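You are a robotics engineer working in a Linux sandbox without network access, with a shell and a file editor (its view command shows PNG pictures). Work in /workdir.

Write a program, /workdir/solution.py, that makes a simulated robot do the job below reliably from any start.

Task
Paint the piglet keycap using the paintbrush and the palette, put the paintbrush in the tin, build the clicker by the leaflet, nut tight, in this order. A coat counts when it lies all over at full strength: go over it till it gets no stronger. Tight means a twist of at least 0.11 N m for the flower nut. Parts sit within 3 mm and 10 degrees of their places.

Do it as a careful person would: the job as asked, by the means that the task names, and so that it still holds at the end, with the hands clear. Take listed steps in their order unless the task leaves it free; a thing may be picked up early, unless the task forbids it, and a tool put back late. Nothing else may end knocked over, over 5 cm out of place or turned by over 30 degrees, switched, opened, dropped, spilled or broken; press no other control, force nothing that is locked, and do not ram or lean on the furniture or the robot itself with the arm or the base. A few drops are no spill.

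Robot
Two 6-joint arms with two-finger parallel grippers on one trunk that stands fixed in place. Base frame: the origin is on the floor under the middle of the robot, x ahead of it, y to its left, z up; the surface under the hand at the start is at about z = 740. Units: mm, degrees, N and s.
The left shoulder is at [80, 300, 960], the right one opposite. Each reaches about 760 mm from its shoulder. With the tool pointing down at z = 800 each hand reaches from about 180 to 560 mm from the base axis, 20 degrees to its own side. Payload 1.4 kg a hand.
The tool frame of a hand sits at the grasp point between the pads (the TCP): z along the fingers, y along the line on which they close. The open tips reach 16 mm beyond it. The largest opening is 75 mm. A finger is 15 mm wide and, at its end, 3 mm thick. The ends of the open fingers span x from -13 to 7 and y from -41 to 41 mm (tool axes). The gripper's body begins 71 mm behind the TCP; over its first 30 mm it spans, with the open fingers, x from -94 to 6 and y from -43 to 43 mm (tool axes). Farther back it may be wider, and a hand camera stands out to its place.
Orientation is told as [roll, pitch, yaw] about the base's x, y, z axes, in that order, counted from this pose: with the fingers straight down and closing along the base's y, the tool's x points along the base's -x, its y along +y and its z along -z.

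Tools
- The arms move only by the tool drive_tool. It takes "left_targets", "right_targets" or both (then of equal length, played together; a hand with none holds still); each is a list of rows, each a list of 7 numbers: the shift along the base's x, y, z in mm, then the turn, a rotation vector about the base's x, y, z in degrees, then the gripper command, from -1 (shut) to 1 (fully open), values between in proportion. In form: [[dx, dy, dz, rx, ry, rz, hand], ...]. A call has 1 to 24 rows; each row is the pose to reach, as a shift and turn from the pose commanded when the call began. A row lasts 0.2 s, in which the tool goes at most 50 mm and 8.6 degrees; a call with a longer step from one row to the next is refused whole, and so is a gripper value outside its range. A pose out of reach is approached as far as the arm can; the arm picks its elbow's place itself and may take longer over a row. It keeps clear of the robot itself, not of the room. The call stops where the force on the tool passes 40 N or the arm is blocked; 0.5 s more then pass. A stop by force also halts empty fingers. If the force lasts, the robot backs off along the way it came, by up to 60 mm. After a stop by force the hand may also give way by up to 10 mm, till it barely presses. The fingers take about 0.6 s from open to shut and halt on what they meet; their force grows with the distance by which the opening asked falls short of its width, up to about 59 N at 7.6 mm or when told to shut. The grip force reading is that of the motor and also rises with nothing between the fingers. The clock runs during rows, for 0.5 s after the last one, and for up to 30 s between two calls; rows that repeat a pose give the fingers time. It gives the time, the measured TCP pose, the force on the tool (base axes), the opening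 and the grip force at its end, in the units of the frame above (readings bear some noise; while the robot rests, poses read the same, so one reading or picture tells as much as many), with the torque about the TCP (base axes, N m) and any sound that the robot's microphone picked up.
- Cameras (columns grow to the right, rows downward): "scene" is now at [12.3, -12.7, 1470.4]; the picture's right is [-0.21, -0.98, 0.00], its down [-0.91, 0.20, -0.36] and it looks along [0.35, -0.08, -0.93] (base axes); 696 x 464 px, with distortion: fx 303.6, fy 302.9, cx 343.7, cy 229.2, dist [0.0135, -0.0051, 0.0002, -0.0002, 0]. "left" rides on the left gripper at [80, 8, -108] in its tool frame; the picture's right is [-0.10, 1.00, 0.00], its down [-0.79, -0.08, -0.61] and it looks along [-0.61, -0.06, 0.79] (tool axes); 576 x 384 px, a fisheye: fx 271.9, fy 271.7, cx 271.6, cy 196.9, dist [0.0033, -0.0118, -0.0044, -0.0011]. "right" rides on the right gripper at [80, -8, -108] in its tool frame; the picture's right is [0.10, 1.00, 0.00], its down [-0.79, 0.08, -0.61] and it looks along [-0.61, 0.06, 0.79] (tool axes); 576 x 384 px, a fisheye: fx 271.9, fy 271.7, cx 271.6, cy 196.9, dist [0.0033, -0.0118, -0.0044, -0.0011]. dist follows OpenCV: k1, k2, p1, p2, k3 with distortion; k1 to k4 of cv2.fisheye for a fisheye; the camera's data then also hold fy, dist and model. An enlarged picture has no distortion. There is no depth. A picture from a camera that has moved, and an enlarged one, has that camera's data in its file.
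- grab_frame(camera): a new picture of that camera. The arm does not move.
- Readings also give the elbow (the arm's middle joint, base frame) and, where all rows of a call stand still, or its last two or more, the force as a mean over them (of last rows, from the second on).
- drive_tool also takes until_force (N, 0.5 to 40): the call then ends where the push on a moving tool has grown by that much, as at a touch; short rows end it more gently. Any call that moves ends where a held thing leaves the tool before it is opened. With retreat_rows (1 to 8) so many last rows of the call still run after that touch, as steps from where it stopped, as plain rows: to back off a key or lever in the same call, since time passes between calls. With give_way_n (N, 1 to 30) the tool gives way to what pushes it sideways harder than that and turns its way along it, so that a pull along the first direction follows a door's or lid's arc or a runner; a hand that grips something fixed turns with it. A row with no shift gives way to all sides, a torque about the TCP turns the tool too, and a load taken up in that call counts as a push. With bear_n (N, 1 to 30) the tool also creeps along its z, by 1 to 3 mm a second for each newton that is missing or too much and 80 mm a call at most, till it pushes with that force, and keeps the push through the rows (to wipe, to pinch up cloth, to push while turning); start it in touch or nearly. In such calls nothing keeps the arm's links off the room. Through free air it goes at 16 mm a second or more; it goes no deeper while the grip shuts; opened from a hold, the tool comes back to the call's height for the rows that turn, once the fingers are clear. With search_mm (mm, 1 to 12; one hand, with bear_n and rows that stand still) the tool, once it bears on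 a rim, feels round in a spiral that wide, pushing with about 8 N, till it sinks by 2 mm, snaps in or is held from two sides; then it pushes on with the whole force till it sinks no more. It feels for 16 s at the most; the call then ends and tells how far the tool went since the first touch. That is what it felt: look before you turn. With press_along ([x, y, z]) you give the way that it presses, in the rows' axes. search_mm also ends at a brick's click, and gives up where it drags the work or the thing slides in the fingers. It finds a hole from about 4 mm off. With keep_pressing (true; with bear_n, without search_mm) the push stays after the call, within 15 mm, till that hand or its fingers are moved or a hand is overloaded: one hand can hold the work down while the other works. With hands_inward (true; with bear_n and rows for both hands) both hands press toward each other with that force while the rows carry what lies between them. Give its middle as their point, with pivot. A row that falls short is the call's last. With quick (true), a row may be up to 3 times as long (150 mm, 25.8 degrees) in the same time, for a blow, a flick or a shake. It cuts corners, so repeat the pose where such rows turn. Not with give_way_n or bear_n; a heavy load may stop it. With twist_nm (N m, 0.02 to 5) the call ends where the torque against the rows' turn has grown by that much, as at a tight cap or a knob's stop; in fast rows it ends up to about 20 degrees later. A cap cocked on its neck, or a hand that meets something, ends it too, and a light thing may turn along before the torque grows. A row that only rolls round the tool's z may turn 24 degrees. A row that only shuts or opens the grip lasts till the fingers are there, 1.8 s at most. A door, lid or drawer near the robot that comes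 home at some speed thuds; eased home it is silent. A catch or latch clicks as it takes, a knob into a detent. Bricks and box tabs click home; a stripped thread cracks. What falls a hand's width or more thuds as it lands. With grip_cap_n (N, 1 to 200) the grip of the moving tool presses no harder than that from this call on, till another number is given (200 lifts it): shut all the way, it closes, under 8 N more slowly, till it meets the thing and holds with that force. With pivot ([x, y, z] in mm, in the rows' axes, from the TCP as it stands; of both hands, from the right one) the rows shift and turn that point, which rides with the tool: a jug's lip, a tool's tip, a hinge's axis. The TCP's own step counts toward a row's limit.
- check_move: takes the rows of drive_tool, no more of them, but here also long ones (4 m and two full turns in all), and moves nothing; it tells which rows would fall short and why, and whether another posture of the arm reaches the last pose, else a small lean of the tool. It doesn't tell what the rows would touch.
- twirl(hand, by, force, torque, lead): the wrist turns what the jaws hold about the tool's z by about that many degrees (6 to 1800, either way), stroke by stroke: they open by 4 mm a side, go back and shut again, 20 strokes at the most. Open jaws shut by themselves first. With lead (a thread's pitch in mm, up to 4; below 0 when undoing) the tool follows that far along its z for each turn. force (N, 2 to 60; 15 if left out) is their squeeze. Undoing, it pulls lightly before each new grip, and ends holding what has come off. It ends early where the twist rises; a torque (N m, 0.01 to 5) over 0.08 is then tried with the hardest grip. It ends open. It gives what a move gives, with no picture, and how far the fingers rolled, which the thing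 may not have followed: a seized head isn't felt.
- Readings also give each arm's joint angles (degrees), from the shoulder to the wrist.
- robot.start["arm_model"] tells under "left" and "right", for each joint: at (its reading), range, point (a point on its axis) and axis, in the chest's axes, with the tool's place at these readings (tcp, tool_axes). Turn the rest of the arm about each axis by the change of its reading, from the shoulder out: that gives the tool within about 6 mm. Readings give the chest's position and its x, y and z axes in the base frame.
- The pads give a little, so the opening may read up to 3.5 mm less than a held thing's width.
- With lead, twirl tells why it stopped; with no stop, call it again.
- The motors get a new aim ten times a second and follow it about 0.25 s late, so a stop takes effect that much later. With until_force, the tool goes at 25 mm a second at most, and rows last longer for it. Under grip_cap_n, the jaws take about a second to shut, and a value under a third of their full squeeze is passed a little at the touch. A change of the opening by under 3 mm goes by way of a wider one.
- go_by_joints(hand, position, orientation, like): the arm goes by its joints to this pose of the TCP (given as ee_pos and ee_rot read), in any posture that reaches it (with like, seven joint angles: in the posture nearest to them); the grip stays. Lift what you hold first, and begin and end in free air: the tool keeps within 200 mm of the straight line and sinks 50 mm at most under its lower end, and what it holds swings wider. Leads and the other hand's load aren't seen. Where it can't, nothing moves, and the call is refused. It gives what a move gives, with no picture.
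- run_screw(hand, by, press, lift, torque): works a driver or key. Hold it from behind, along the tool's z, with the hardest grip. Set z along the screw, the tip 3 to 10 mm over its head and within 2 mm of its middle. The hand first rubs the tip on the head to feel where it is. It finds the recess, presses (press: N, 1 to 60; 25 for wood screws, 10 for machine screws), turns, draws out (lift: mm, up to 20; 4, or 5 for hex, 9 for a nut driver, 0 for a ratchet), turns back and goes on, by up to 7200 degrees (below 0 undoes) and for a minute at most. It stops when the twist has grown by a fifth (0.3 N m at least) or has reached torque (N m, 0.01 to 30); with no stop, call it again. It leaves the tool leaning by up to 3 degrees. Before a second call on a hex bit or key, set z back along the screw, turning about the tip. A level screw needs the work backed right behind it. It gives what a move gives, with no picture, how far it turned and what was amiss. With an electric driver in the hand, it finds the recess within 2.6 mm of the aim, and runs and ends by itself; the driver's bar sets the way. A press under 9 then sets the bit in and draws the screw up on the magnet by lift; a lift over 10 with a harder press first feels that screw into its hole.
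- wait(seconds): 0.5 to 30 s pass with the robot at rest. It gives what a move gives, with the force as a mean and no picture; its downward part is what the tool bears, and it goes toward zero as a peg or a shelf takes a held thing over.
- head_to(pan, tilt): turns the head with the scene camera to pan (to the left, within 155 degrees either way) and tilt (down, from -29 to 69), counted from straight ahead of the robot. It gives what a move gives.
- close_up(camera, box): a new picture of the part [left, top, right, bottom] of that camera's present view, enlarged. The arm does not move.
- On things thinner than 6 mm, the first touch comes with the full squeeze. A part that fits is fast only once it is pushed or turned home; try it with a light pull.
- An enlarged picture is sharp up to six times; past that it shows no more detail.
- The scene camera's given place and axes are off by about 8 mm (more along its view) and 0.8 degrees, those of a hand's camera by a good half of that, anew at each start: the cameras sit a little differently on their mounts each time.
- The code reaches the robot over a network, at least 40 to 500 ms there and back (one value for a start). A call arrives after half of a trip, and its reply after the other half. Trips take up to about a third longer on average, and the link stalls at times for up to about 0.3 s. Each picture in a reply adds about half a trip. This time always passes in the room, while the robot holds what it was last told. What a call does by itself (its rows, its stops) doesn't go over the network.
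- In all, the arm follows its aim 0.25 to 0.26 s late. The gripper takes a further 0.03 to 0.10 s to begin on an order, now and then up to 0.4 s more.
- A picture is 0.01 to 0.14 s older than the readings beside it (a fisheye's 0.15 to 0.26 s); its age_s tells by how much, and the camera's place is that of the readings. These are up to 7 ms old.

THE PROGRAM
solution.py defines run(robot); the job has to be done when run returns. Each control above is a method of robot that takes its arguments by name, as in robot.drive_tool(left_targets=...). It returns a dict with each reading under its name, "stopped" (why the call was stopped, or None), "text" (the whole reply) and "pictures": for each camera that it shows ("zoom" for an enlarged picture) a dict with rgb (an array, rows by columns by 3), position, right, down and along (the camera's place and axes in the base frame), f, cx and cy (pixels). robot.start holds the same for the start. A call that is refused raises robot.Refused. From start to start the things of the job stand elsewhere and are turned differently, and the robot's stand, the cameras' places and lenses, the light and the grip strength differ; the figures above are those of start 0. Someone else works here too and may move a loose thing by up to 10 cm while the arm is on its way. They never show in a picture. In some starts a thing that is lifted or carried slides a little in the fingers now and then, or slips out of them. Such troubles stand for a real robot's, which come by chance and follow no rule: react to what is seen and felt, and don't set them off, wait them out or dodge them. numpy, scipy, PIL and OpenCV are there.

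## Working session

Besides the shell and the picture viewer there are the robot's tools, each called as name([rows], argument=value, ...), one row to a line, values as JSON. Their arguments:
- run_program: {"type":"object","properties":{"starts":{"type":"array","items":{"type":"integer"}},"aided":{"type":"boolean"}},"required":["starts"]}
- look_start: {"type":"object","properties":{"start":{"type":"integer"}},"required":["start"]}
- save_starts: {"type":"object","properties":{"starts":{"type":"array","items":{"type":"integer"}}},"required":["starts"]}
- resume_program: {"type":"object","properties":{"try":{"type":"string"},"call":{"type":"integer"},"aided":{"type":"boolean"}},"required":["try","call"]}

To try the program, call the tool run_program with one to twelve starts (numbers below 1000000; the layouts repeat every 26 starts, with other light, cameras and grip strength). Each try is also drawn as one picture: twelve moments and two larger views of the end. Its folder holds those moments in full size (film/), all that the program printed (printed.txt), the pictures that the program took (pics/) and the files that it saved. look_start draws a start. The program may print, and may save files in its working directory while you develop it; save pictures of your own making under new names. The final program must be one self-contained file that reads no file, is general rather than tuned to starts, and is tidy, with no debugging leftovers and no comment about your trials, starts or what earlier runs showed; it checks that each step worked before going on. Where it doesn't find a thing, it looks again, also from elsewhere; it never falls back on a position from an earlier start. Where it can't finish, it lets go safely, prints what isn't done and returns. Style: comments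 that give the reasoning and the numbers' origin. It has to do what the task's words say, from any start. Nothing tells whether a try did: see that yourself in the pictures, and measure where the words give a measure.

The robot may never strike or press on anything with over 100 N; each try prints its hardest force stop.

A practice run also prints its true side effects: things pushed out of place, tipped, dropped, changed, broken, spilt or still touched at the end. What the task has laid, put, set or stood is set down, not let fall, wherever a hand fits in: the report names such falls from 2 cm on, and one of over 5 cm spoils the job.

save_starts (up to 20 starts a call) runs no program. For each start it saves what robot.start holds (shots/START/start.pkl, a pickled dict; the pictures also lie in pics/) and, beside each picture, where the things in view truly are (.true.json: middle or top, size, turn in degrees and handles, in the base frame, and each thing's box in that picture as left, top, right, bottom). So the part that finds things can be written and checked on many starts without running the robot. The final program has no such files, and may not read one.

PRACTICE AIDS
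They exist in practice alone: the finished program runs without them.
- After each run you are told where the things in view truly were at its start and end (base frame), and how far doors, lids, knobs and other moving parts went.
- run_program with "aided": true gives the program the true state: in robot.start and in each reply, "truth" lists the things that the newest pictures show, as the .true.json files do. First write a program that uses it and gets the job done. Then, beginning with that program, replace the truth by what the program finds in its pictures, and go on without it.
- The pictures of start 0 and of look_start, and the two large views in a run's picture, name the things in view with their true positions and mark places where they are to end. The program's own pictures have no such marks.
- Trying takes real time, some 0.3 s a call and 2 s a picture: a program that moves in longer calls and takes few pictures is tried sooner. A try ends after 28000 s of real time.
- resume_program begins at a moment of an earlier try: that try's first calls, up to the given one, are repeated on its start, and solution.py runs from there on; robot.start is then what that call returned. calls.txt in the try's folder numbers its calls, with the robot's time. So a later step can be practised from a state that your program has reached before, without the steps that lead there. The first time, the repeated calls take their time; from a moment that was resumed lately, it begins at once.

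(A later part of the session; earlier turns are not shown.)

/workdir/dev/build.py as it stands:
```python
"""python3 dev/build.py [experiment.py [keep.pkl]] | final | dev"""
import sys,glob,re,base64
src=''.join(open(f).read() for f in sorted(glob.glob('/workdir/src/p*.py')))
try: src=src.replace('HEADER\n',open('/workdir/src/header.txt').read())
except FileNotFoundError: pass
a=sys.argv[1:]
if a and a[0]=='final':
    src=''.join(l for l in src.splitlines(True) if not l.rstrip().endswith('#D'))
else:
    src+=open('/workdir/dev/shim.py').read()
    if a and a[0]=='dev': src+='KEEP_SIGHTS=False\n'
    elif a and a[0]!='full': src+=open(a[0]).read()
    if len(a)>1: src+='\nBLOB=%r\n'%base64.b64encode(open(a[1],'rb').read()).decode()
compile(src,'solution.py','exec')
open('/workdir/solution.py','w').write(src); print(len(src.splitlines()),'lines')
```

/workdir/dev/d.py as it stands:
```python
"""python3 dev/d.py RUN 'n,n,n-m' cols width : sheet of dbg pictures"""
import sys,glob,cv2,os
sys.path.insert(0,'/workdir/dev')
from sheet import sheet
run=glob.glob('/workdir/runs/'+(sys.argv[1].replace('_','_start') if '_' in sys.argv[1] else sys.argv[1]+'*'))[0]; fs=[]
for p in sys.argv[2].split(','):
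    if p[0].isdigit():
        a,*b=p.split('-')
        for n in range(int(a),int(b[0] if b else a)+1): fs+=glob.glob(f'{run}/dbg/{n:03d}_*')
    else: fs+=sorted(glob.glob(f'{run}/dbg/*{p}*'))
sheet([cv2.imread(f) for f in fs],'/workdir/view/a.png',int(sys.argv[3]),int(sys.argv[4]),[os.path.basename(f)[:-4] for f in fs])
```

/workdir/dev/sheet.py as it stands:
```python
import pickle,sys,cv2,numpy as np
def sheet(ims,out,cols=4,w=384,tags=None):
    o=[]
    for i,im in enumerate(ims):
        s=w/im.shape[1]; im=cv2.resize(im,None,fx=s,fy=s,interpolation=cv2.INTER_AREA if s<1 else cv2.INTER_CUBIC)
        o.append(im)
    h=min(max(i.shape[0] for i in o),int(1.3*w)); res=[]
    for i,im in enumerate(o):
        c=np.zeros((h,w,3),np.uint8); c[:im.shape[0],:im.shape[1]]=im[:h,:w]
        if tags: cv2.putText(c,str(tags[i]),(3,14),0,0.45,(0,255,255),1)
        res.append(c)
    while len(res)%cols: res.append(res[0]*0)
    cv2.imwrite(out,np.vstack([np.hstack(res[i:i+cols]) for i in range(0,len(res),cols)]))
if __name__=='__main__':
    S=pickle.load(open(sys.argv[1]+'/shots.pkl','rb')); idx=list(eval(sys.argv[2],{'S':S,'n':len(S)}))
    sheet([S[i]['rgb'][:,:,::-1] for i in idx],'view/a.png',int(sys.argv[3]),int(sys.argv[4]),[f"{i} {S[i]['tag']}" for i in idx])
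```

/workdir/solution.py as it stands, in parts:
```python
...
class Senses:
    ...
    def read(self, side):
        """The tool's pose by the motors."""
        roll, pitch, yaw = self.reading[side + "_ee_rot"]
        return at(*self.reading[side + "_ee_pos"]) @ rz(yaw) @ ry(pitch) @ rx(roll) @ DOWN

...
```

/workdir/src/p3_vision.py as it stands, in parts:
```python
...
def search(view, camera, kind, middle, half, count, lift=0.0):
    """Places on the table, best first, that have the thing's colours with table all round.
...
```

```bash
cd /workdir; python3 - <<'EOF'
import glob,re,numpy as np
def nums(l): return [float(x) for x in re.findall(r'-?\d+\.?\d*(?:e-?\d+)?',l)]
for d in sorted(glob.glob('runs/058_start*')):
    step=''; prev=''
    for l in open(d+'/log.txt'):
        if 'STEP' in l: step=l.split('STEP')[1].strip()
        m=re.search(r'\] in hand (\w+) (\w+) ([\d.]+) \d+ \[(.*?)\]',l)
        if m:
            g=np.array(nums(m[4]))
            if np.abs(g[:3]).max()>2 or np.abs(g[3:]).max()>5 or float(m[3])<0.6: print(d[9:],step,'|',m[1],m[2],m[3],g,'FIRST' if 'at grasp' in prev else '',l.split()[-1])
        m=re.search(r'brush in hand \[(.*?)\]',l)
        if m:
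            g=np.array(nums(m[1]))
            if abs(g[0])>3 or abs(g[1])>4: print(d[9:],step,'| brush',g,'FIRST' if 'at grasp' in prev else '',l.split()[-1])
        if 'rake' in l or 'relay' in l: print(d[9:],step,l.strip()[:150])
        if '   >' not in l and 'text' not in l: prev=l
EOF
```

```text
start0 paint the piglet's first wall [53 72] relay piglet -inf 12.00 [260. 120. 740.   0.   0.   0.] ('left', Grasp(width=29, height=7, tip=2, x=0, yaw=0, lean=15))
start0 paint the piglet's second wall [146 248] relay piglet -inf 0 [280. 120. 740.   0.   0. 150.] ('left', Grasp(width=29, height=7, tip=2, x=0, yaw=270, lean=-15))
start0 paint the piglet's third wall [223 405] relay piglet -inf 0 [300. 120. 740.   0.   0. 150.] ('left', Grasp(width=29, height=7, tip=2, x=0, yaw=90, lean=-15))
start0 paint the piglet's fourth wall [301 565] relay piglet -inf 0 [300. 120. 740.   0.   0.  60.] ('left', Grasp(width=29, height=7, tip=2, x=0, yaw=180, lean=-15))
start0 click the panda on [648 1307] relay panda -inf 21.07 [240. 200. 740.   0.   0. -60.] ('left', Grasp(width=29, height=7, tip=2, x=0, yaw=90, lean=15))
start1 paint the piglet's second wall [138 204] relay piglet -inf 0 [320. -60. 740.   0.   0.   0.] ('left', Grasp(width=29, height=7, tip=2, x=0, yaw=270, lean=-15))
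start1 paint the piglet's second wall | left piglet 0.86 [ 0.43  0.1  -2.54  0.26 -0.95  0.51]  #90
start1 paint the piglet's third wall [214 340] relay piglet -inf 0 [320. -60. 740.   0.   0.  30.] ('left', Grasp(width=29, height=7, tip=2, x=0, yaw=0, lean=-15))
start1 paint the piglet's third wall | left piglet 0.84 [-1.88 -0.01 -4.38  0.19  0.94 -0.02]  #118
start1 paint the piglet's fourth wall [293 481] relay piglet -inf 0 [320. -60. 740.   0.   0. 120.] ('left', Grasp(width=29, height=7, tip=2, x=0, yaw=180, lean=-15))
start1 lay the piglet down | left piglet 0.91 [ 0.22  0.77 -2.3   1.24 -0.84 -0.77]  #172
start1 click the cow on [597 1069] relay cow -inf 22.55 [ 420.  -20.  740.    0.    0. -120.] ('right', Grasp(width=29, height=7, tip=2, x=0, yaw=90, lean=-15))
start1 click the panda on [643 1152] relay panda -inf 29.77 [400.  60. 740.   0.   0.  60.] ('left', Grasp(width=29, height=7, tip=2, x=0, yaw=0, lean=0))
start1 click the panda on | left panda 0.95 [ 2.19 -0.06  0.57  0.26  0.18 -0.23] FIRST #240
start1 click the piglet on [686 1222] relay piglet -inf 30.00 [ 340.   80.  740.    0.    0. -150.] ('left', Grasp(width=29, height=7, tip=2, x=0, yaw=90, lean=0))
start1 click the piglet on | left piglet 0.81 [-0.35 -0.02 -2.41 -0.09  2.51  0.15]  #254
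start11 paint the piglet's first wall | left piglet 0.93 [-0.04 -1.19 -4.99 -3.14  0.35 -0.04]  #59
start11 paint the piglet's second wall [143 255] relay piglet -inf 0 [440. 100. 740.   0.   0.   0.] ('left', Grasp(width=29, height=7, tip=2, x=0, yaw=270, lean=-15))
start11 paint the piglet's third wall [225 429] relay piglet -inf 0 [440. 100. 740.   0.   0.  60.] ('left', Grasp(width=29, height=7, tip=2, x=0, yaw=0, lean=-15))
start11 paint the piglet's fourth wall [301 586] relay piglet -inf 0 [440. 100. 740.   0.   0. 150.] ('left', Grasp(width=29, height=7, tip=2, x=0, yaw=180, lean=-15))
start11 click the piglet on [657 1368] relay piglet 13.22 25.50 [ 300.   60.  740.    0.    0. -120.] ('right', Grasp(width=29, height=7, tip=2, x=0, yaw=180, lean=0))
start12 paint the piglet's second wall [143 231] relay piglet -inf 0 [380.  40. 740.   0.   0.   0.] ('left', Grasp(width=29, height=7, tip=2, x=0, yaw=270, lean=-15))
start12 paint the piglet's third wall [223 382] relay piglet -inf 0 [380.  40. 740.   0.   0.  60.] ('left', Grasp(width=29, height=7, tip=2, x=0, yaw=0, lean=-15))
start12 paint the piglet's fourth wall [291 514] relay piglet -inf 0 [380.  40. 740.   0.   0. 150.] ('left', Grasp(width=29, height=7, tip=2, x=0, yaw=180, lean=-15))
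start12 paint the piglet's fourth wall | left piglet 0.89 [-0.22 -0.07 -3.18 -0.3   0.72 -0.06]  #143
start12 paint the piglet's fourth wall | left piglet 0.91 [-0.13  0.74 -2.39  1.83  0.25 -0.27]  #151
start12 click the cow on [608 1157] relay cow -inf 23.08 [ 460.  120.  740.    0.    0. -120.] ('left', Grasp(width=29, height=7, tip=2, x=0, yaw=0, lean=-15))
start12 click the cow on | left cow 0.79 [ 0.21  0.06 -2.56  0.04 -1.61 -0.11]  #232
start12 click the panda on [652 1238] relay panda -inf 29.06 [280. 280. 740.   0.   0.  60.] ('left', Grasp(width=29, height=7, tip=2, x=0, yaw=270, lean=0))
start12 click the piglet on [690 1300] relay piglet -inf 26.99 [260.  60. 740.   0.   0. 150.] ('left', Grasp(width=29, height=7, tip=2, x=0, yaw=270, lean=0))
start14 paint the piglet's second wall [138 193] relay piglet -inf 0 [300. 220. 740.   0.   0.  30.] ('left', Grasp(width=29, height=7, tip=2, x=0, yaw=0, lean=-15))
start14 paint the piglet's third wall [212 320] relay piglet -inf 0 [300. 220. 740.   0.   0.  60.] ('left', Grasp(width=29, height=7, tip=2, x=0, yaw=270, lean=-15))
start14 paint the piglet's fourth wall [287 452] relay piglet -inf 0 [300. 220. 740.   0.   0. 150.] ('left', Grasp(width=29, height=7, tip=2, x=0, yaw=180, lean=-15))
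start14 put the nut on | left nut 0.80 [-0.75  0.03 -0.51  1.31  2.11 -5.3 ] FIRST #194
start14 click the cow on [603 1070] relay cow 17.69 30.00 [360. 180. 740.   0.   0.  60.] ('left', Grasp(width=29, height=7, tip=2, x=0, yaw=270, lean=0))
start16 paint the piglet's first wall | left piglet 0.87 [-0.04  0.5  -2.42  1.62  0.22  0.23]  #61
start16 paint the piglet's second wall [147 250] relay piglet -inf 0 [400. 100. 740.   0.  -0. 180.] ('left', Grasp(width=29, height=7, tip=2, x=0, yaw=90, lean=-15))
start16 paint the piglet's second wall | left piglet 0.84 [-1.6  -0.13 -3.78 -0.19  2.02 -0.1 ]  #98
start16 paint the piglet's third wall [248 448] relay piglet -inf 0 [400. 100. 740.   0.   0.  90.] ('left', Grasp(width=29, height=7, tip=2, x=0, yaw=180, lean=-15))
start16 paint the piglet's fourth wall [337 622] relay piglet -inf 0 [400. 100. 740.   0.   0.   0.] ('left', Grasp(width=29, height=7, tip=2, x=0, yaw=270, lean=-15))
start16 paint the piglet's fourth wall | left piglet 0.82 [ 0.01 -0.66 -3.31 -2.39 -0.23 -0.01]  #168
start16 click the hen on | left hen 0.91 [-0.42 -0.04 -5.99  0.09  3.3  -0.13]  #245
start16 click the cow on | left cow 0.78 [-0.56  0.12 -2.67  0.15  2.38 -0.28]  #254
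start16 click the piglet on [669 1334] relay piglet -inf 30.00 [400. 440. 740.   0.   0. 120.] ('left', Grasp(width=29, height=7, tip=2, x=0, yaw=270, lean=0))
start16 click the piglet on | left piglet 0.82 [-0.25 -0.07 -3.5  -0.12  3.89 -0.21]  #271
start18 paint the piglet's second wall [145 275] relay piglet -inf -1.89 [ 340. -100.  740.    0.    0.   90.] ('left', Grasp(width=29, height=7, tip=2, x=0, yaw=180, lean=-15))
start18 paint the piglet's third wall [227 448] relay piglet -inf -1.89 [ 340. -100.  740.    0.    0.    0.] ('left', Grasp(width=29, height=7, tip=2, x=0, yaw=270, lean=-15))
start18 paint the piglet's fourth wall [294 589] relay piglet -inf -1.89 [ 340. -100.  740.    0.    0.  -90.] ('left', Grasp(width=29, height=7, tip=2, x=0, yaw=0, lean=-15))
start18 click the hen on [635 1322] relay hen -inf 26.47 [400. 140. 740.   0.   0.  60.] ('left', Grasp(width=29, height=7, tip=2, x=0, yaw=0, lean=0))
start18 click the hen on | left hen 0.86 [-0.16 -0.02 -3.57 -0.2   2.2  -0.2 ]  #246
start18 click the cow on [676 1404] relay cow -inf 22.10 [ 420.  -20.  740.    0.    0. -120.] ('right', Grasp(width=29, height=7, tip=2, x=0, yaw=90, lean=-30))
start18 click the panda on [720 1501] relay panda -inf 29.41 [360.  80. 740.   0.   0.  60.] ('left', Grasp(width=29, height=7, tip=2, x=0, yaw=0, lean=0))
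start18 click the panda on | left panda 0.96 [-0.02 -0.02 -2.33 -0.01  1.84 -0.32]  #270
start18 click the piglet on [759 1574] relay piglet -inf 30.00 [340.   0. 740.   0.   0.  90.] ('right', Grasp(width=29, height=7, tip=2, x=0, yaw=0, lean=0))
start19 paint the piglet's second wall [143 207] relay piglet -inf 0 [360. 100. 740.   0.   0.   0.] ('left', Grasp(width=29, height=7, tip=2, x=0, yaw=0, lean=-15))
start19 paint the piglet's third wall [227 356] relay piglet -inf 0 [360. 100. 740.   0.   0.  90.] ('left', Grasp(width=29, height=7, tip=2, x=0, yaw=270, lean=-15))
start19 paint the piglet's fourth wall [312 509] relay piglet -inf 0 [360. 100. 740.   0.  -0. 180.] ('left', Grasp(width=29, height=7, tip=2, x=0, yaw=180, lean=-15))
start19 click the cow on | left cow 0.79 [-0.27  0.02 -3.07 -0.12 -1.28 -0.02]  #239
start19 click the cow on | left cow 0.64 [ 0.24  0.   -3.08 -0.06 -0.03  0.19]  #241
start20 paint the piglet's second wall [125 203] relay piglet -inf 0 [280. 120. 740.   0.   0.  60.] ('left', Grasp(width=29, height=7, tip=2, x=0, yaw=0, lean=-15))
start20 paint the piglet's third wall [199 346] relay piglet -inf 0 [300. 120. 740.   0.   0.  60.] ('left', Grasp(width=29, height=7, tip=2, x=0, yaw=180, lean=-15))
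start20 paint the piglet's third wall | left piglet 0.92 [ 0.14  2.01  1.52  0.94 -0.21 -0.17] FIRST #111
start20 paint the piglet's fourth wall [286 512] relay piglet -inf 0 [300. 120. 740.   0.   0. 150.] ('left', Grasp(width=29, height=7, tip=2, x=0, yaw=270, lean=-15))
start20 paint the piglet's fourth wall | left piglet 0.82 [-0.14 -2.11  1.22 -0.25  0.    0.04] FIRST #146
start20 click the cow on [630 1217] relay cow -inf 28.75 [380. 220. 740.   0.   0. -90.] ('left', Grasp(width=29, height=7, tip=2, x=0, yaw=90, lean=0))
start20 click the panda on [671 1293] relay panda -inf 30.00 [400. 180. 740.   0.   0.  90.] ('left', Grasp(width=29, height=7, tip=2, x=0, yaw=0, lean=0))
start20 click the piglet on [712 1366] relay piglet -inf 28.87 [280. 400. 740.   0.   0.  90.] ('left', Grasp(width=29, height=7, tip=2, x=0, yaw=0, lean=0))
start20 click the piglet on [716 1371] relay piglet -inf 30.00 [280. 340. 740.   0.   0.  90.] ('left', Grasp(width=29, height=7, tip=2, x=0, yaw=270, lean=0))
start22 paint the piglet's first wall | left piglet 0.83 [ 0.06  1.12 -2.05  1.74 -0.22 -0.03]  #59
start22 paint the piglet's second wall [131 208] relay piglet -inf 0 [380.  60. 740.   0.   0. 150.] ('left', Grasp(width=29, height=7, tip=2, x=0, yaw=90, lean=-15))
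start22 paint the piglet's third wall [203 346] relay piglet -inf 0 [380.  60. 740.   0.   0.   0.] ('left', Grasp(width=29, height=7, tip=2, x=0, yaw=270, lean=-15))
start22 paint the piglet's third wall | left piglet 0.68 [-6.15  0.32  4.48 -0.22  1.88 -0.26]  #141
start22 paint the piglet's fourth wall [293 518] relay piglet -inf 0 [380.  60. 740.   0.   0.  60.] ('left', Grasp(width=29, height=7, tip=2, x=0, yaw=0, lean=-15))
start22 paint the piglet's fourth wall | left piglet 0.88 [ 6.16 -0.18 -4.19  0.57 -1.96  0.46]  #146
start22 paint the piglet's fourth wall | left piglet 0.84 [-1.04  0.   -3.75 -0.09  1.24 -0.35]  #154
start22 click the cow on [663 1224] relay cow 5.72 17.36 [ 320. -100.  740.    0.    0.   30.] ('right', Grasp(width=29, height=7, tip=2, x=0, yaw=90, lean=-42))
start22 click the cow on | left cow 0.48 [-1.87 -0.05 -0.51 -0.78  0.49 -0.02]  #249
start22 click the cow on | left cow 0.54 [ 1.01 -0.38 -1.81 -1.46  0.14  0.28]  #251
start22 click the piglet on | left piglet 0.88 [ 0.37 -0.07 -5.49 -0.02 -3.76  0.43]  #263
start4 paint the piglet's second wall [143 234] relay piglet -inf -0.00 [300. 120. 740.   0.   0.  60.] ('left', Grasp(width=29, height=7, tip=2, x=0, yaw=0, lean=-15))
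start4 paint the piglet's third wall [222 383] relay piglet -inf 0 [300. 120. 740.   0.   0.  60.] ('left', Grasp(width=29, height=7, tip=2, x=0, yaw=180, lean=-15))
start4 paint the piglet's fourth wall [299 525] relay piglet -inf 0 [300. 120. 740.   0.   0. 150.] ('left', Grasp(width=29, height=7, tip=2, x=0, yaw=270, lean=-15))
start9 paint the piglet's second wall [138 259] relay piglet -inf 0 [340. 100. 740.   0.   0.   0.] ('left', Grasp(width=29, height=7, tip=2, x=0, yaw=270, lean=-15))
start9 paint the piglet's third wall [215 424] relay piglet -inf 0 [340. 100. 740.   0.   0.  60.] ('left', Grasp(width=29, height=7, tip=2, x=0, yaw=0, lean=-15))
start9 paint the piglet's fourth wall [304 614] relay piglet -inf 0 [340. 100. 740.   0.   0. 150.] ('left', Grasp(width=29, height=7, tip=2, x=0, yaw=180, lean=-15))
start9 click the hen on [575 1243] relay hen -inf 28.14 [420. 200. 740.   0.   0.  90.] ('left', Grasp(width=29, height=7, tip=2, x=0, yaw=180, lean=0))
start9 click the panda on [639 1372] relay panda -inf 30.00 [340. 280. 740.   0.   0.  90.] ('left', Grasp(width=29, height=7, tip=2, x=0, yaw=180, lean=0))
start9 click the panda on [655 1392] relay panda -inf 30.00 [400. 240. 740.   0.   0.   0.] ('left', Grasp(width=29, height=7, tip=2, x=0, yaw=90, lean=0))
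```

```bash
cd /workdir; python3 dev/d.py 058_22 '139,141,143,145,146,249,251,253' 4 480; grep -v '   >' runs/058_start22/log.txt | awk '/#135/{f=1} /#146/{f=0} f' | cut -c1-200; grep -v '   >' runs/058_start22/log.txt | awk '/#246/{f=1} /#254/{f=0} f' | cut -c1-200
```

```text
[272 480] in hand left piglet 0.69 94 [ 0.15 -0.03 -0.15  0.06 -0.01 -0.06] [0.26 0.12 0.2  0.47 0.24 0.43] [ -1.54   0.08 -17.31  -0.03  16.06  -0.64] #135
[272 480] coat [ 74 165 173 157] [211 198 180 158] 0 
[274 485] tuft 1669 #136
[275 487] scrub -2.00 -10.00 cmd [  0.5  -16.18  -3.13] tip [  3.54 -15.06   3.08] tuft [-1.5  -9.25] 
[276 487] in hand left piglet 0.61 83 [ 0.03 -0.01  0.01 -0.12 -0.08  0.03] [0.31 0.11 0.23 0.42 0.22 0.39] [ -1.5    0.07 -17.3   -0.15  15.97  -0.59] #137
[276 487] coat [160 166 173 156] [210 197 180 158] 0 
[278 492] tuft 1484 #138
[279 494] scrub 0.00 9.00 cmd [ 4.15 10.06 -3.97] tip [5.87 6.87 2.24] tuft [-0.25 11.25] 
[280 494] in hand left piglet 0.64 88 [ 0.05 -0.01 -0.09  0.04  0.05 -0.  ] [0.33 0.11 0.24 0.43 0.23 0.4 ] [ -1.48   0.06 -17.4   -0.11  16.02  -0.6 ] #139
[280 494] coat [159 164 173 155] [213 198 181 157] 1 
[282 500] tuft 1643 #140
[283 501] scrub 0.00 -10.00 cmd [  2.2  -16.66  -2.88] tip [  6.64 -14.65   3.17] tuft [ 1.75 -9.  ] 
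[284 501] in hand left piglet 0.68 92 [-6.15  0.32  4.48 -0.22  1.88 -0.26] [0.2  0.13 0.15 0.54 0.24 0.49] [ -6.15   0.44 -11.4   -0.36  17.9   -0.82] #141
[284 501] coat [178 198 201 191] [194 191 176 163] 0 
[286 507] tuft 1095 #142
[287 509] scrub 0.00 9.00 cmd [ 3.97  8.61 -4.18] tip [ 3.23  8.13 -3.11] tuft [ 2.75 13.  ] 
[288 509] in hand left piglet 0.64 87 [-0.04 -0.01  0.06 -0.11  0.05 -0.1 ] [0.22 0.14 0.15 0.57 0.24 0.51] [ -6.18   0.43 -11.33  -0.48  17.95  -0.91] #143
[288 509] coat [181 197 200 193] [197 191 177 164] 1 
[290 514] tuft 1332 #144
[291 516] scrub 0.00 -10.00 cmd [  0.43 -17.41  -5.61] tip [  3.52 -15.02  -1.11] tuft [ 3.  -8.5] 
[292 516] in hand left piglet 0.67 91 [ 0.05 -0.01 -0.04  0.01 -0.03  0.03] [0.2  0.13 0.15 0.54 0.24 0.49] [ -6.14   0.42 -11.39  -0.47  17.92  -0.88] #145
[292 516] coat [177 196 200 191] [193 190 176 161] 2 
[293 518] KEEP 12 call 293
[293 518]   truth base [372.0, -50.0, 759.0] 19.00 0 [740.0, 778.0] | est [366.44 -46.9   19.16]
[293 518]   truth cover [514.0, 164.0, 744.0] 86.00 0 [740.0, 749.0] | est [509.34 166.95  86.23]
[293 518]   truth leaflet [676.0, -75.0, 873.0] -90.00 0 [740.0, 1005.0] | est [576.22 -73.     0.17]
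[293 518]   truth tin [339.0, -380.0, 749.0] -91.00 0 [740.0, 758.0] | est [ 332.01 -376.81   88.38]
[293 518]   truth palette [515.0, -276.0, 745.0] -97.00 0 [740.0, 750.0] | est [ 508.76 -272.4   -96.96]
[293 518]   truth nut [452.0, 197.0, 747.0] -87.00 0 [740.0, 754.0] | est [446.13 199.95 -15.45]
[293 518]   truth hen [354.0, 224.0, 747.0] -170.00 0 [740.0, 754.0] | est [ 349.26  227.05 -170.56]
[293 518]   truth panda [361.0, 127.0, 747.0] -119.00 0 [740.0, 754.0] | est [ 356.05  130.11 -119.66]
[293 518]   truth cow [524.0, 1.0, 747.0] -9.00 0 [740.0, 754.0] | est [518.63   3.24  -9.39]
[293 518] STEP paint the piglet's fourth wall 
[293 518] relay piglet -inf 0 [380.  60. 740.   0.   0.  60.] ('left', Grasp(width=29, height=7, tip=2, x=0, yaw=0, lean=-15)) 
[293 518] route right 0 0 30.41 
[294 522] route left 0 15 1.00 
[667 1241] see left cow share 0.89 seen 1.00 chi 2 [-0.04 -0.69 -0.1  -0.03 -0.    0.03] [0.21 0.11 0.27 0.26 0.22 0.22] #246
[669 1246] at grasp left cow [ -6.27   0.    19.06   0.   -30.     0.  ] [-1.43 -0.17 -0.66  0.19 -0.32  0.04] 
[672 1250] in hand left cow 0.74 113 [-1.09  0.04  0.76 -0.35  0.08 -0.44] [0.36 0.09 0.18 0.35 0.23 0.32] [ -5.65   0.04 -18.46  -0.45  30.08  -0.34] #247
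[672 1250] route left 0 50 1.00 
[674 1256] see left base share 0.84 seen 0.28 chi 8 [ 1.79 -1.46 -1.08 -1.01  0.69  0.17] [0.51 0.29 0.53 0.53 0.41 0.16] #248
[676 1257] in hand left cow 0.48 73 [-1.87 -0.05 -0.51 -0.78  0.49 -0.02] [0.39 0.08 0.18 0.3  0.18 0.24] [ -7.44  -0.01 -18.03  -1.24  30.58  -0.15] #249
[677 1257] see left base share 0.89 seen 0.17 chi 2 [-1.01  0.01 -0.08 -0.18  0.15 -0.01] [0.24 0.28 0.36 0.64 0.23 0.13] #250
[680 1264] hover cow [ 0.05  0.35 44.55  0.06  0.06 -0.11] 
[680 1264]   truth cow [418.0, 73.0, 791.0] -107.00 1 [783.0, 798.0] | est 
[680 1264]   truth base [406.0, 35.0, 759.0] -106.00 0 [740.0, 778.0] | est [ 397.85   37.18 -106.51]
[681 1268]    text: left joints allow a turn about the tool's z of: [40.0, -200.0] | heard: snap
[682 1268] in hand left cow 0.54 82 [ 1.01 -0.38 -1.81 -1.46  0.14  0.28] [0.43 0.1  0.2  0.38 0.21 0.26] [ -5.63  -0.36 -20.58  -1.82  30.23   0.32] #251
[682 1268] height [ 0.93 -1.09 29.66 -1.74  0.1   0.36] 
[682 1268]   truth cow [417.0, 73.0, 778.0] -106.00 1 [771.0, 786.0] | est 
[682 1268]   truth base [406.0, 35.0, 759.0] -106.00 0 [740.0, 778.0] | est [ 397.85   37.18 -106.51]
[683 1271] pressed cow True 29.66 
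[685 1274] KEEP 3 call 685
[685 1274]   truth leaflet [676.0, -75.0, 873.0] -90.00 0 [740.0, 1005.0] | est [575.78 -73.41   0.11]
[685 1274]   truth tin [339.0, -380.0, 749.0] -91.00 0 [740.0, 758.0] | est [ 330.93 -377.01   88.18]
[685 1274]   truth palette [515.0, -275.0, 745.0] -97.00 0 [740.0, 750.0] | est [ 508.39 -272.8   -97.  ]
[685 1274]   truth panda [361.0, 127.0, 747.0] -119.00 0 [740.0, 754.0] | est [ 355.79  129.95 -119.72]
[685 1274]   truth piglet [328.0, 56.0, 747.0] -142.00 0 [740.0, 754.0] | est [ 322.22   59.11 -141.76]
[685 1274]   truth base [406.0, 35.0, 759.0] -106.00 0 [740.0, 778.0] | est [ 397.85   37.18 -106.51]
[685 1274] STEP click the panda on 
[685 1274] route left 0 30 1.00 
[687 1277] see left panda share 0.84 seen 1.00 chi 2 [-0.52  2.17  0.62  0.23 -0.15 -0.04] [0.16 0.1  0.32 0.21 0.27 0.15] #252
[689 1279] see left panda share 0.86 seen 1.00 chi 3 [-0.54  0.3  -0.4  -0.19  0.05  0.01] [0.14 0.11 0.28 0.27 0.22 0.14] #253
[691 1284] at grasp left panda [ 0.6  0.  17.6  0.   0.   0. ] [ 0.06 -0.58  1.19 -0.04 -0.05 -0.19] 
```

View /workdir/view/a.png

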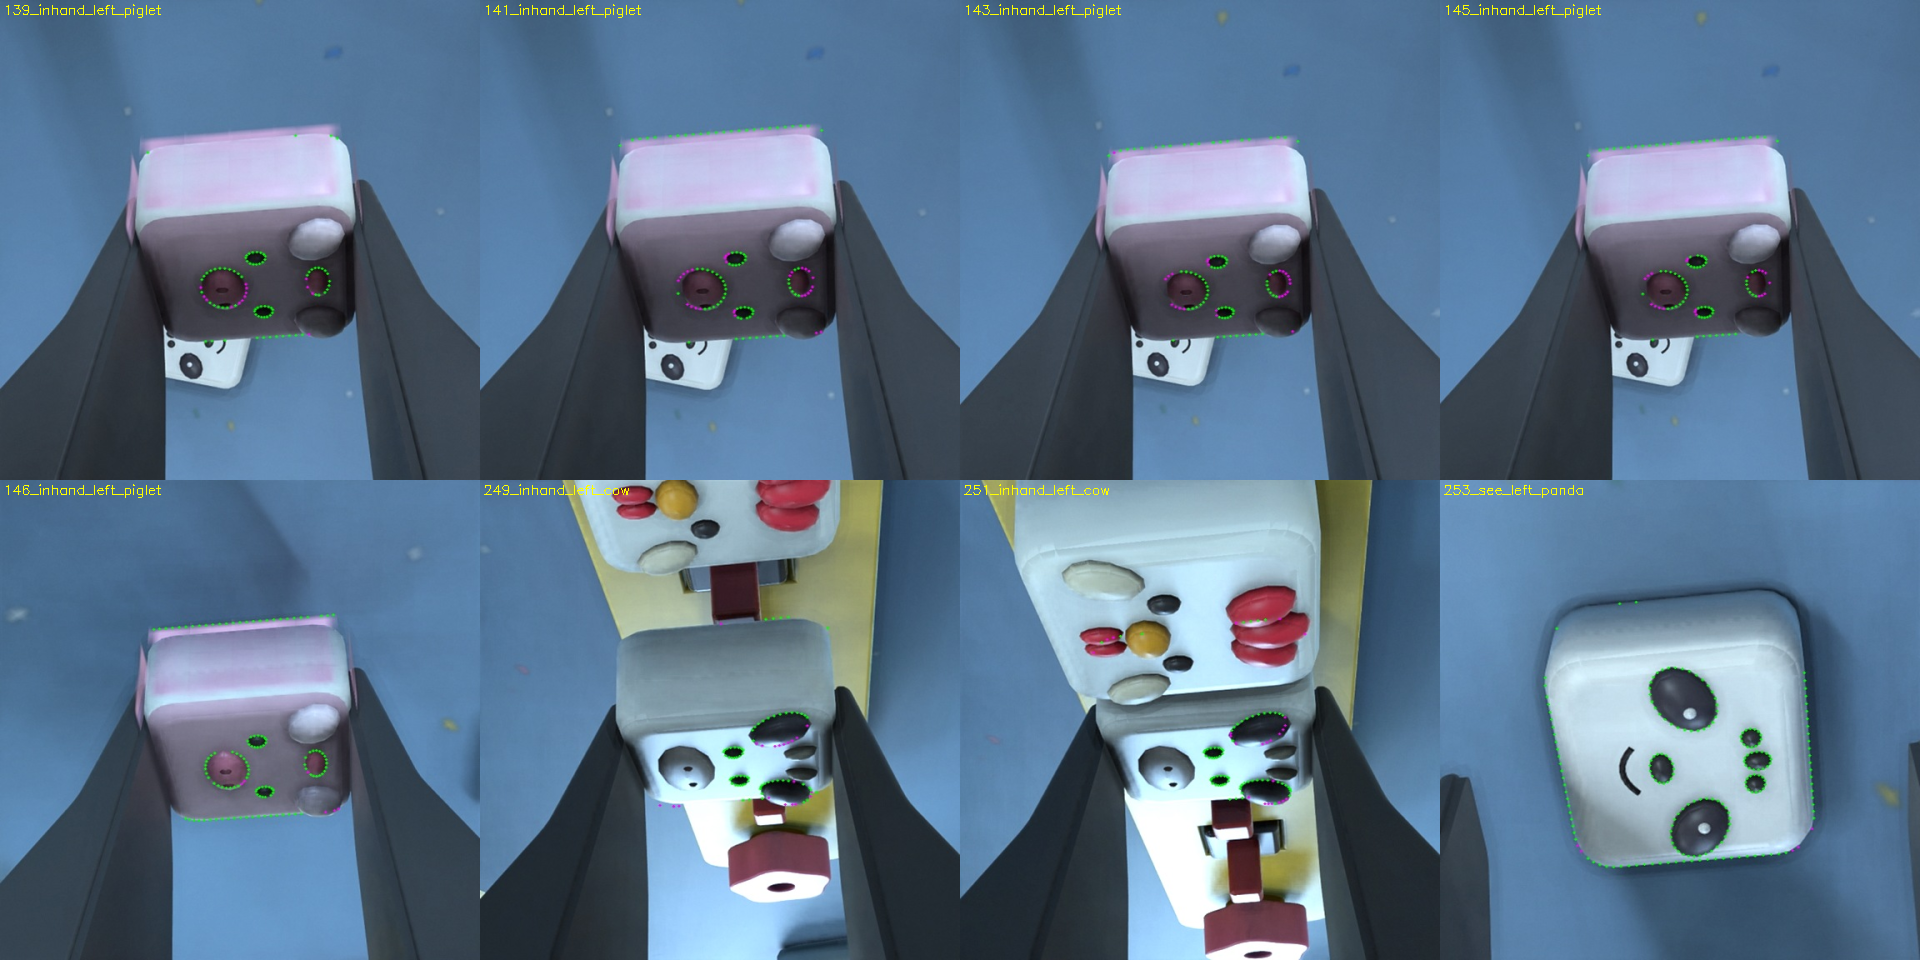

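```bash
cd /workdir; grep -h "TROUBLE" runs/0[45]*/log.txt | sed 's/^\[[0-9 ]*\] TROUBLE //' | sed -E "s/(first|second|third|fourth) wall/N wall/; s/click the [a-z]+ on/click/" | cut -c1-110 | sort | uniq -c | sort -rn | head -50; grep -l "thud" runs/*/log.txt | head; grep -h "heard" runs/05[348]*/log.txt | grep -o "heard.*" | sort | uniq -c
```

```text
     21 click the piglet is nowhere to be seen 
     11 paint the piglet's N wall no paint is to be seen on the brush 
     10 paint the piglet's N wall the piglet is not where it was 
      8 put the nut on the nut has missed the stud 
      8 paint the piglet's N wall the coat has stopped short of full strength 
      8 click the left arm has come to the end of its reach 
      7 paint the piglet's N wall the piglet is out of reach 
      7 paint the piglet's N wall the left arm has come to the end of its reach 
      7 click the cow does not click on 
      5 put the cover on the cover is out of reach 
      4 click the base is nowhere to be seen 
      3 tighten the nut the nut is not on its stud 
      3 tighten the nut the base has been moved 
      3 put the cover on the cover has caught on the switches 
      3 paint the piglet's N wall the piglet has been moved 
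      3 paint the piglet's N wall the palette is not where it was 
      3 click the piglet has not stayed on its seat 
      2 the nut has missed the stud 
      2 put the nut on the nut is not where it was 
      2 put the cover on the cover has been moved 
      2 paint the piglet's N wall the brush is not where it was 
      2 click the hen has been moved 
      2 click the base is not where it was 
      1 tighten the nut a finger has caught on the nut 
      1 put the nut on the nut has been moved 
      1 put the nut on the left arm has come to the end of its reach 
      1 put the nut on the base is not where it was 
      1 put the nut on the base has been moved 
      1 put the cover on the base is not where it was 
      1 paint the piglet's N wall the tuft is not to be seen on the wall 
      1 paint the piglet's N wall the right arm was stopped: stopped in row 2 (right hand): the force on the tool pass
      1 click the piglet is not where it was 
      1 click the panda is not where it was 
     92 heard: snap
```

```bash
cd /workdir; grep -h "\] fingers" runs/05[348]*/log.txt | awk '{print $5}' | sort | head -8 | xargs; grep -h "in tin" runs/058*/log.txt | cut -d']' -f2 | xargs; python3 dev/build.py final; python3 -m pyflakes solution.py 2>&1 | head; python3 -m pycodestyle --max-line-length=100 solution.py 2>&1 | head -3; awk 'length>100{print FILENAME": "FNR": "$0}' solution.py; python3 - <<'EOF'
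import ast,re
src=open('solution.py').read(); tree=ast.parse(src)
names=set()
for n in ast.walk(tree):
    if isinstance(n,(ast.FunctionDef,ast.ClassDef)): names.add(n.name)
    if isinstance(n,ast.Name) and isinstance(n.ctx,ast.Store): names.add(n.id)
    if isinstance(n,ast.Attribute) and isinstance(n.ctx,ast.Store): names.add(n.attr)
loads={n.id for n in ast.walk(tree) if isinstance(n,ast.Name) and isinstance(n.ctx,ast.Load)}|{n.attr for n in ast.walk(tree) if isinstance(n,ast.Attribute) and isinstance(n.ctx,ast.Load)}
print('never read:',sorted(names-loads))
for f in ast.walk(tree):
    if isinstance(f,ast.FunctionDef):
        st={n.id for n in ast.walk(f) if isinstance(n,ast.Name) and isinstance(n.ctx,ast.Store)}|{a.arg for a in f.args.args}
        ld={n.id for n in ast.walk(f) if isinstance(n,ast.Name) and isinstance(n.ctx,ast.Load)}
        u=st-ld-{'_','self'}
        if u: print(f.name,u)
EOF
```

```text
0.76 0.84 0.85 0.87 0.87 0.88 0.88 0.89
candidate scene tin tin [ 233. -245. in tin scene 172 #179 candidate scene tin tin [ 257. -377. in tin scene 172 #171 candidate scene tin tin [ 242. -326. in tin scene 172 #174 candidate scene tin tin [ 278. -332. in tin scene 174 #175 candidate scene tin tin [ 284. -212. in tin scene 171 #176 candidate scene tin tin [ 302. -278. in tin scene 172 #203 candidate scene tin tin [ 275. -365. in tin scene 173 #178 candidate scene tin tin [ 287. -296. in tin scene 171 #185 candidate scene tin tin [ 281. -218. in tin scene 172 #177 candidate scene tin tin [ 341. -377. in tin scene 172 #183 candidate scene tin tin [ 212. -278. in tin scene 172 #176 candidate scene tin tin [ 311. -278. in tin scene 171 #179
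2282 lines
python3.13: No module named pyflakes
python3.13: No module named pycodestyle
solution.py: 442:                   [at(x, 0, 0) @ way for x in (-8, 0, 8) for way in (rz(0), rz(180) @ at(47, 0, 0))],
solution.py: 677:         return (cv2.GaussianBlur(picture, (0, 0), 3) - cv2.GaussianBlur(picture, (0, 0), 16)).ravel()
solution.py: 1046:     upper_arm = np.linspace(apply(arm_root(side) @ rz(q[0]), (SHOULDER_OUT, 0, 0)), elbow[:3, 3], 10)
solution.py: 1205:             wanted = [min(15, room.clearance(ends[0]) - 1), 15, min(15, room.clearance(ends[1]) - 1)]
solution.py: 1487:                                                 for mark, end in zip(marks, ends) if end is not None])
solution.py: 1619:             self.leaflet_margin = max(self.leaflet_margin - 5, 2)       # it may be what is in the way
never read: ['_', '__getitem__', 'tilt_of']
```

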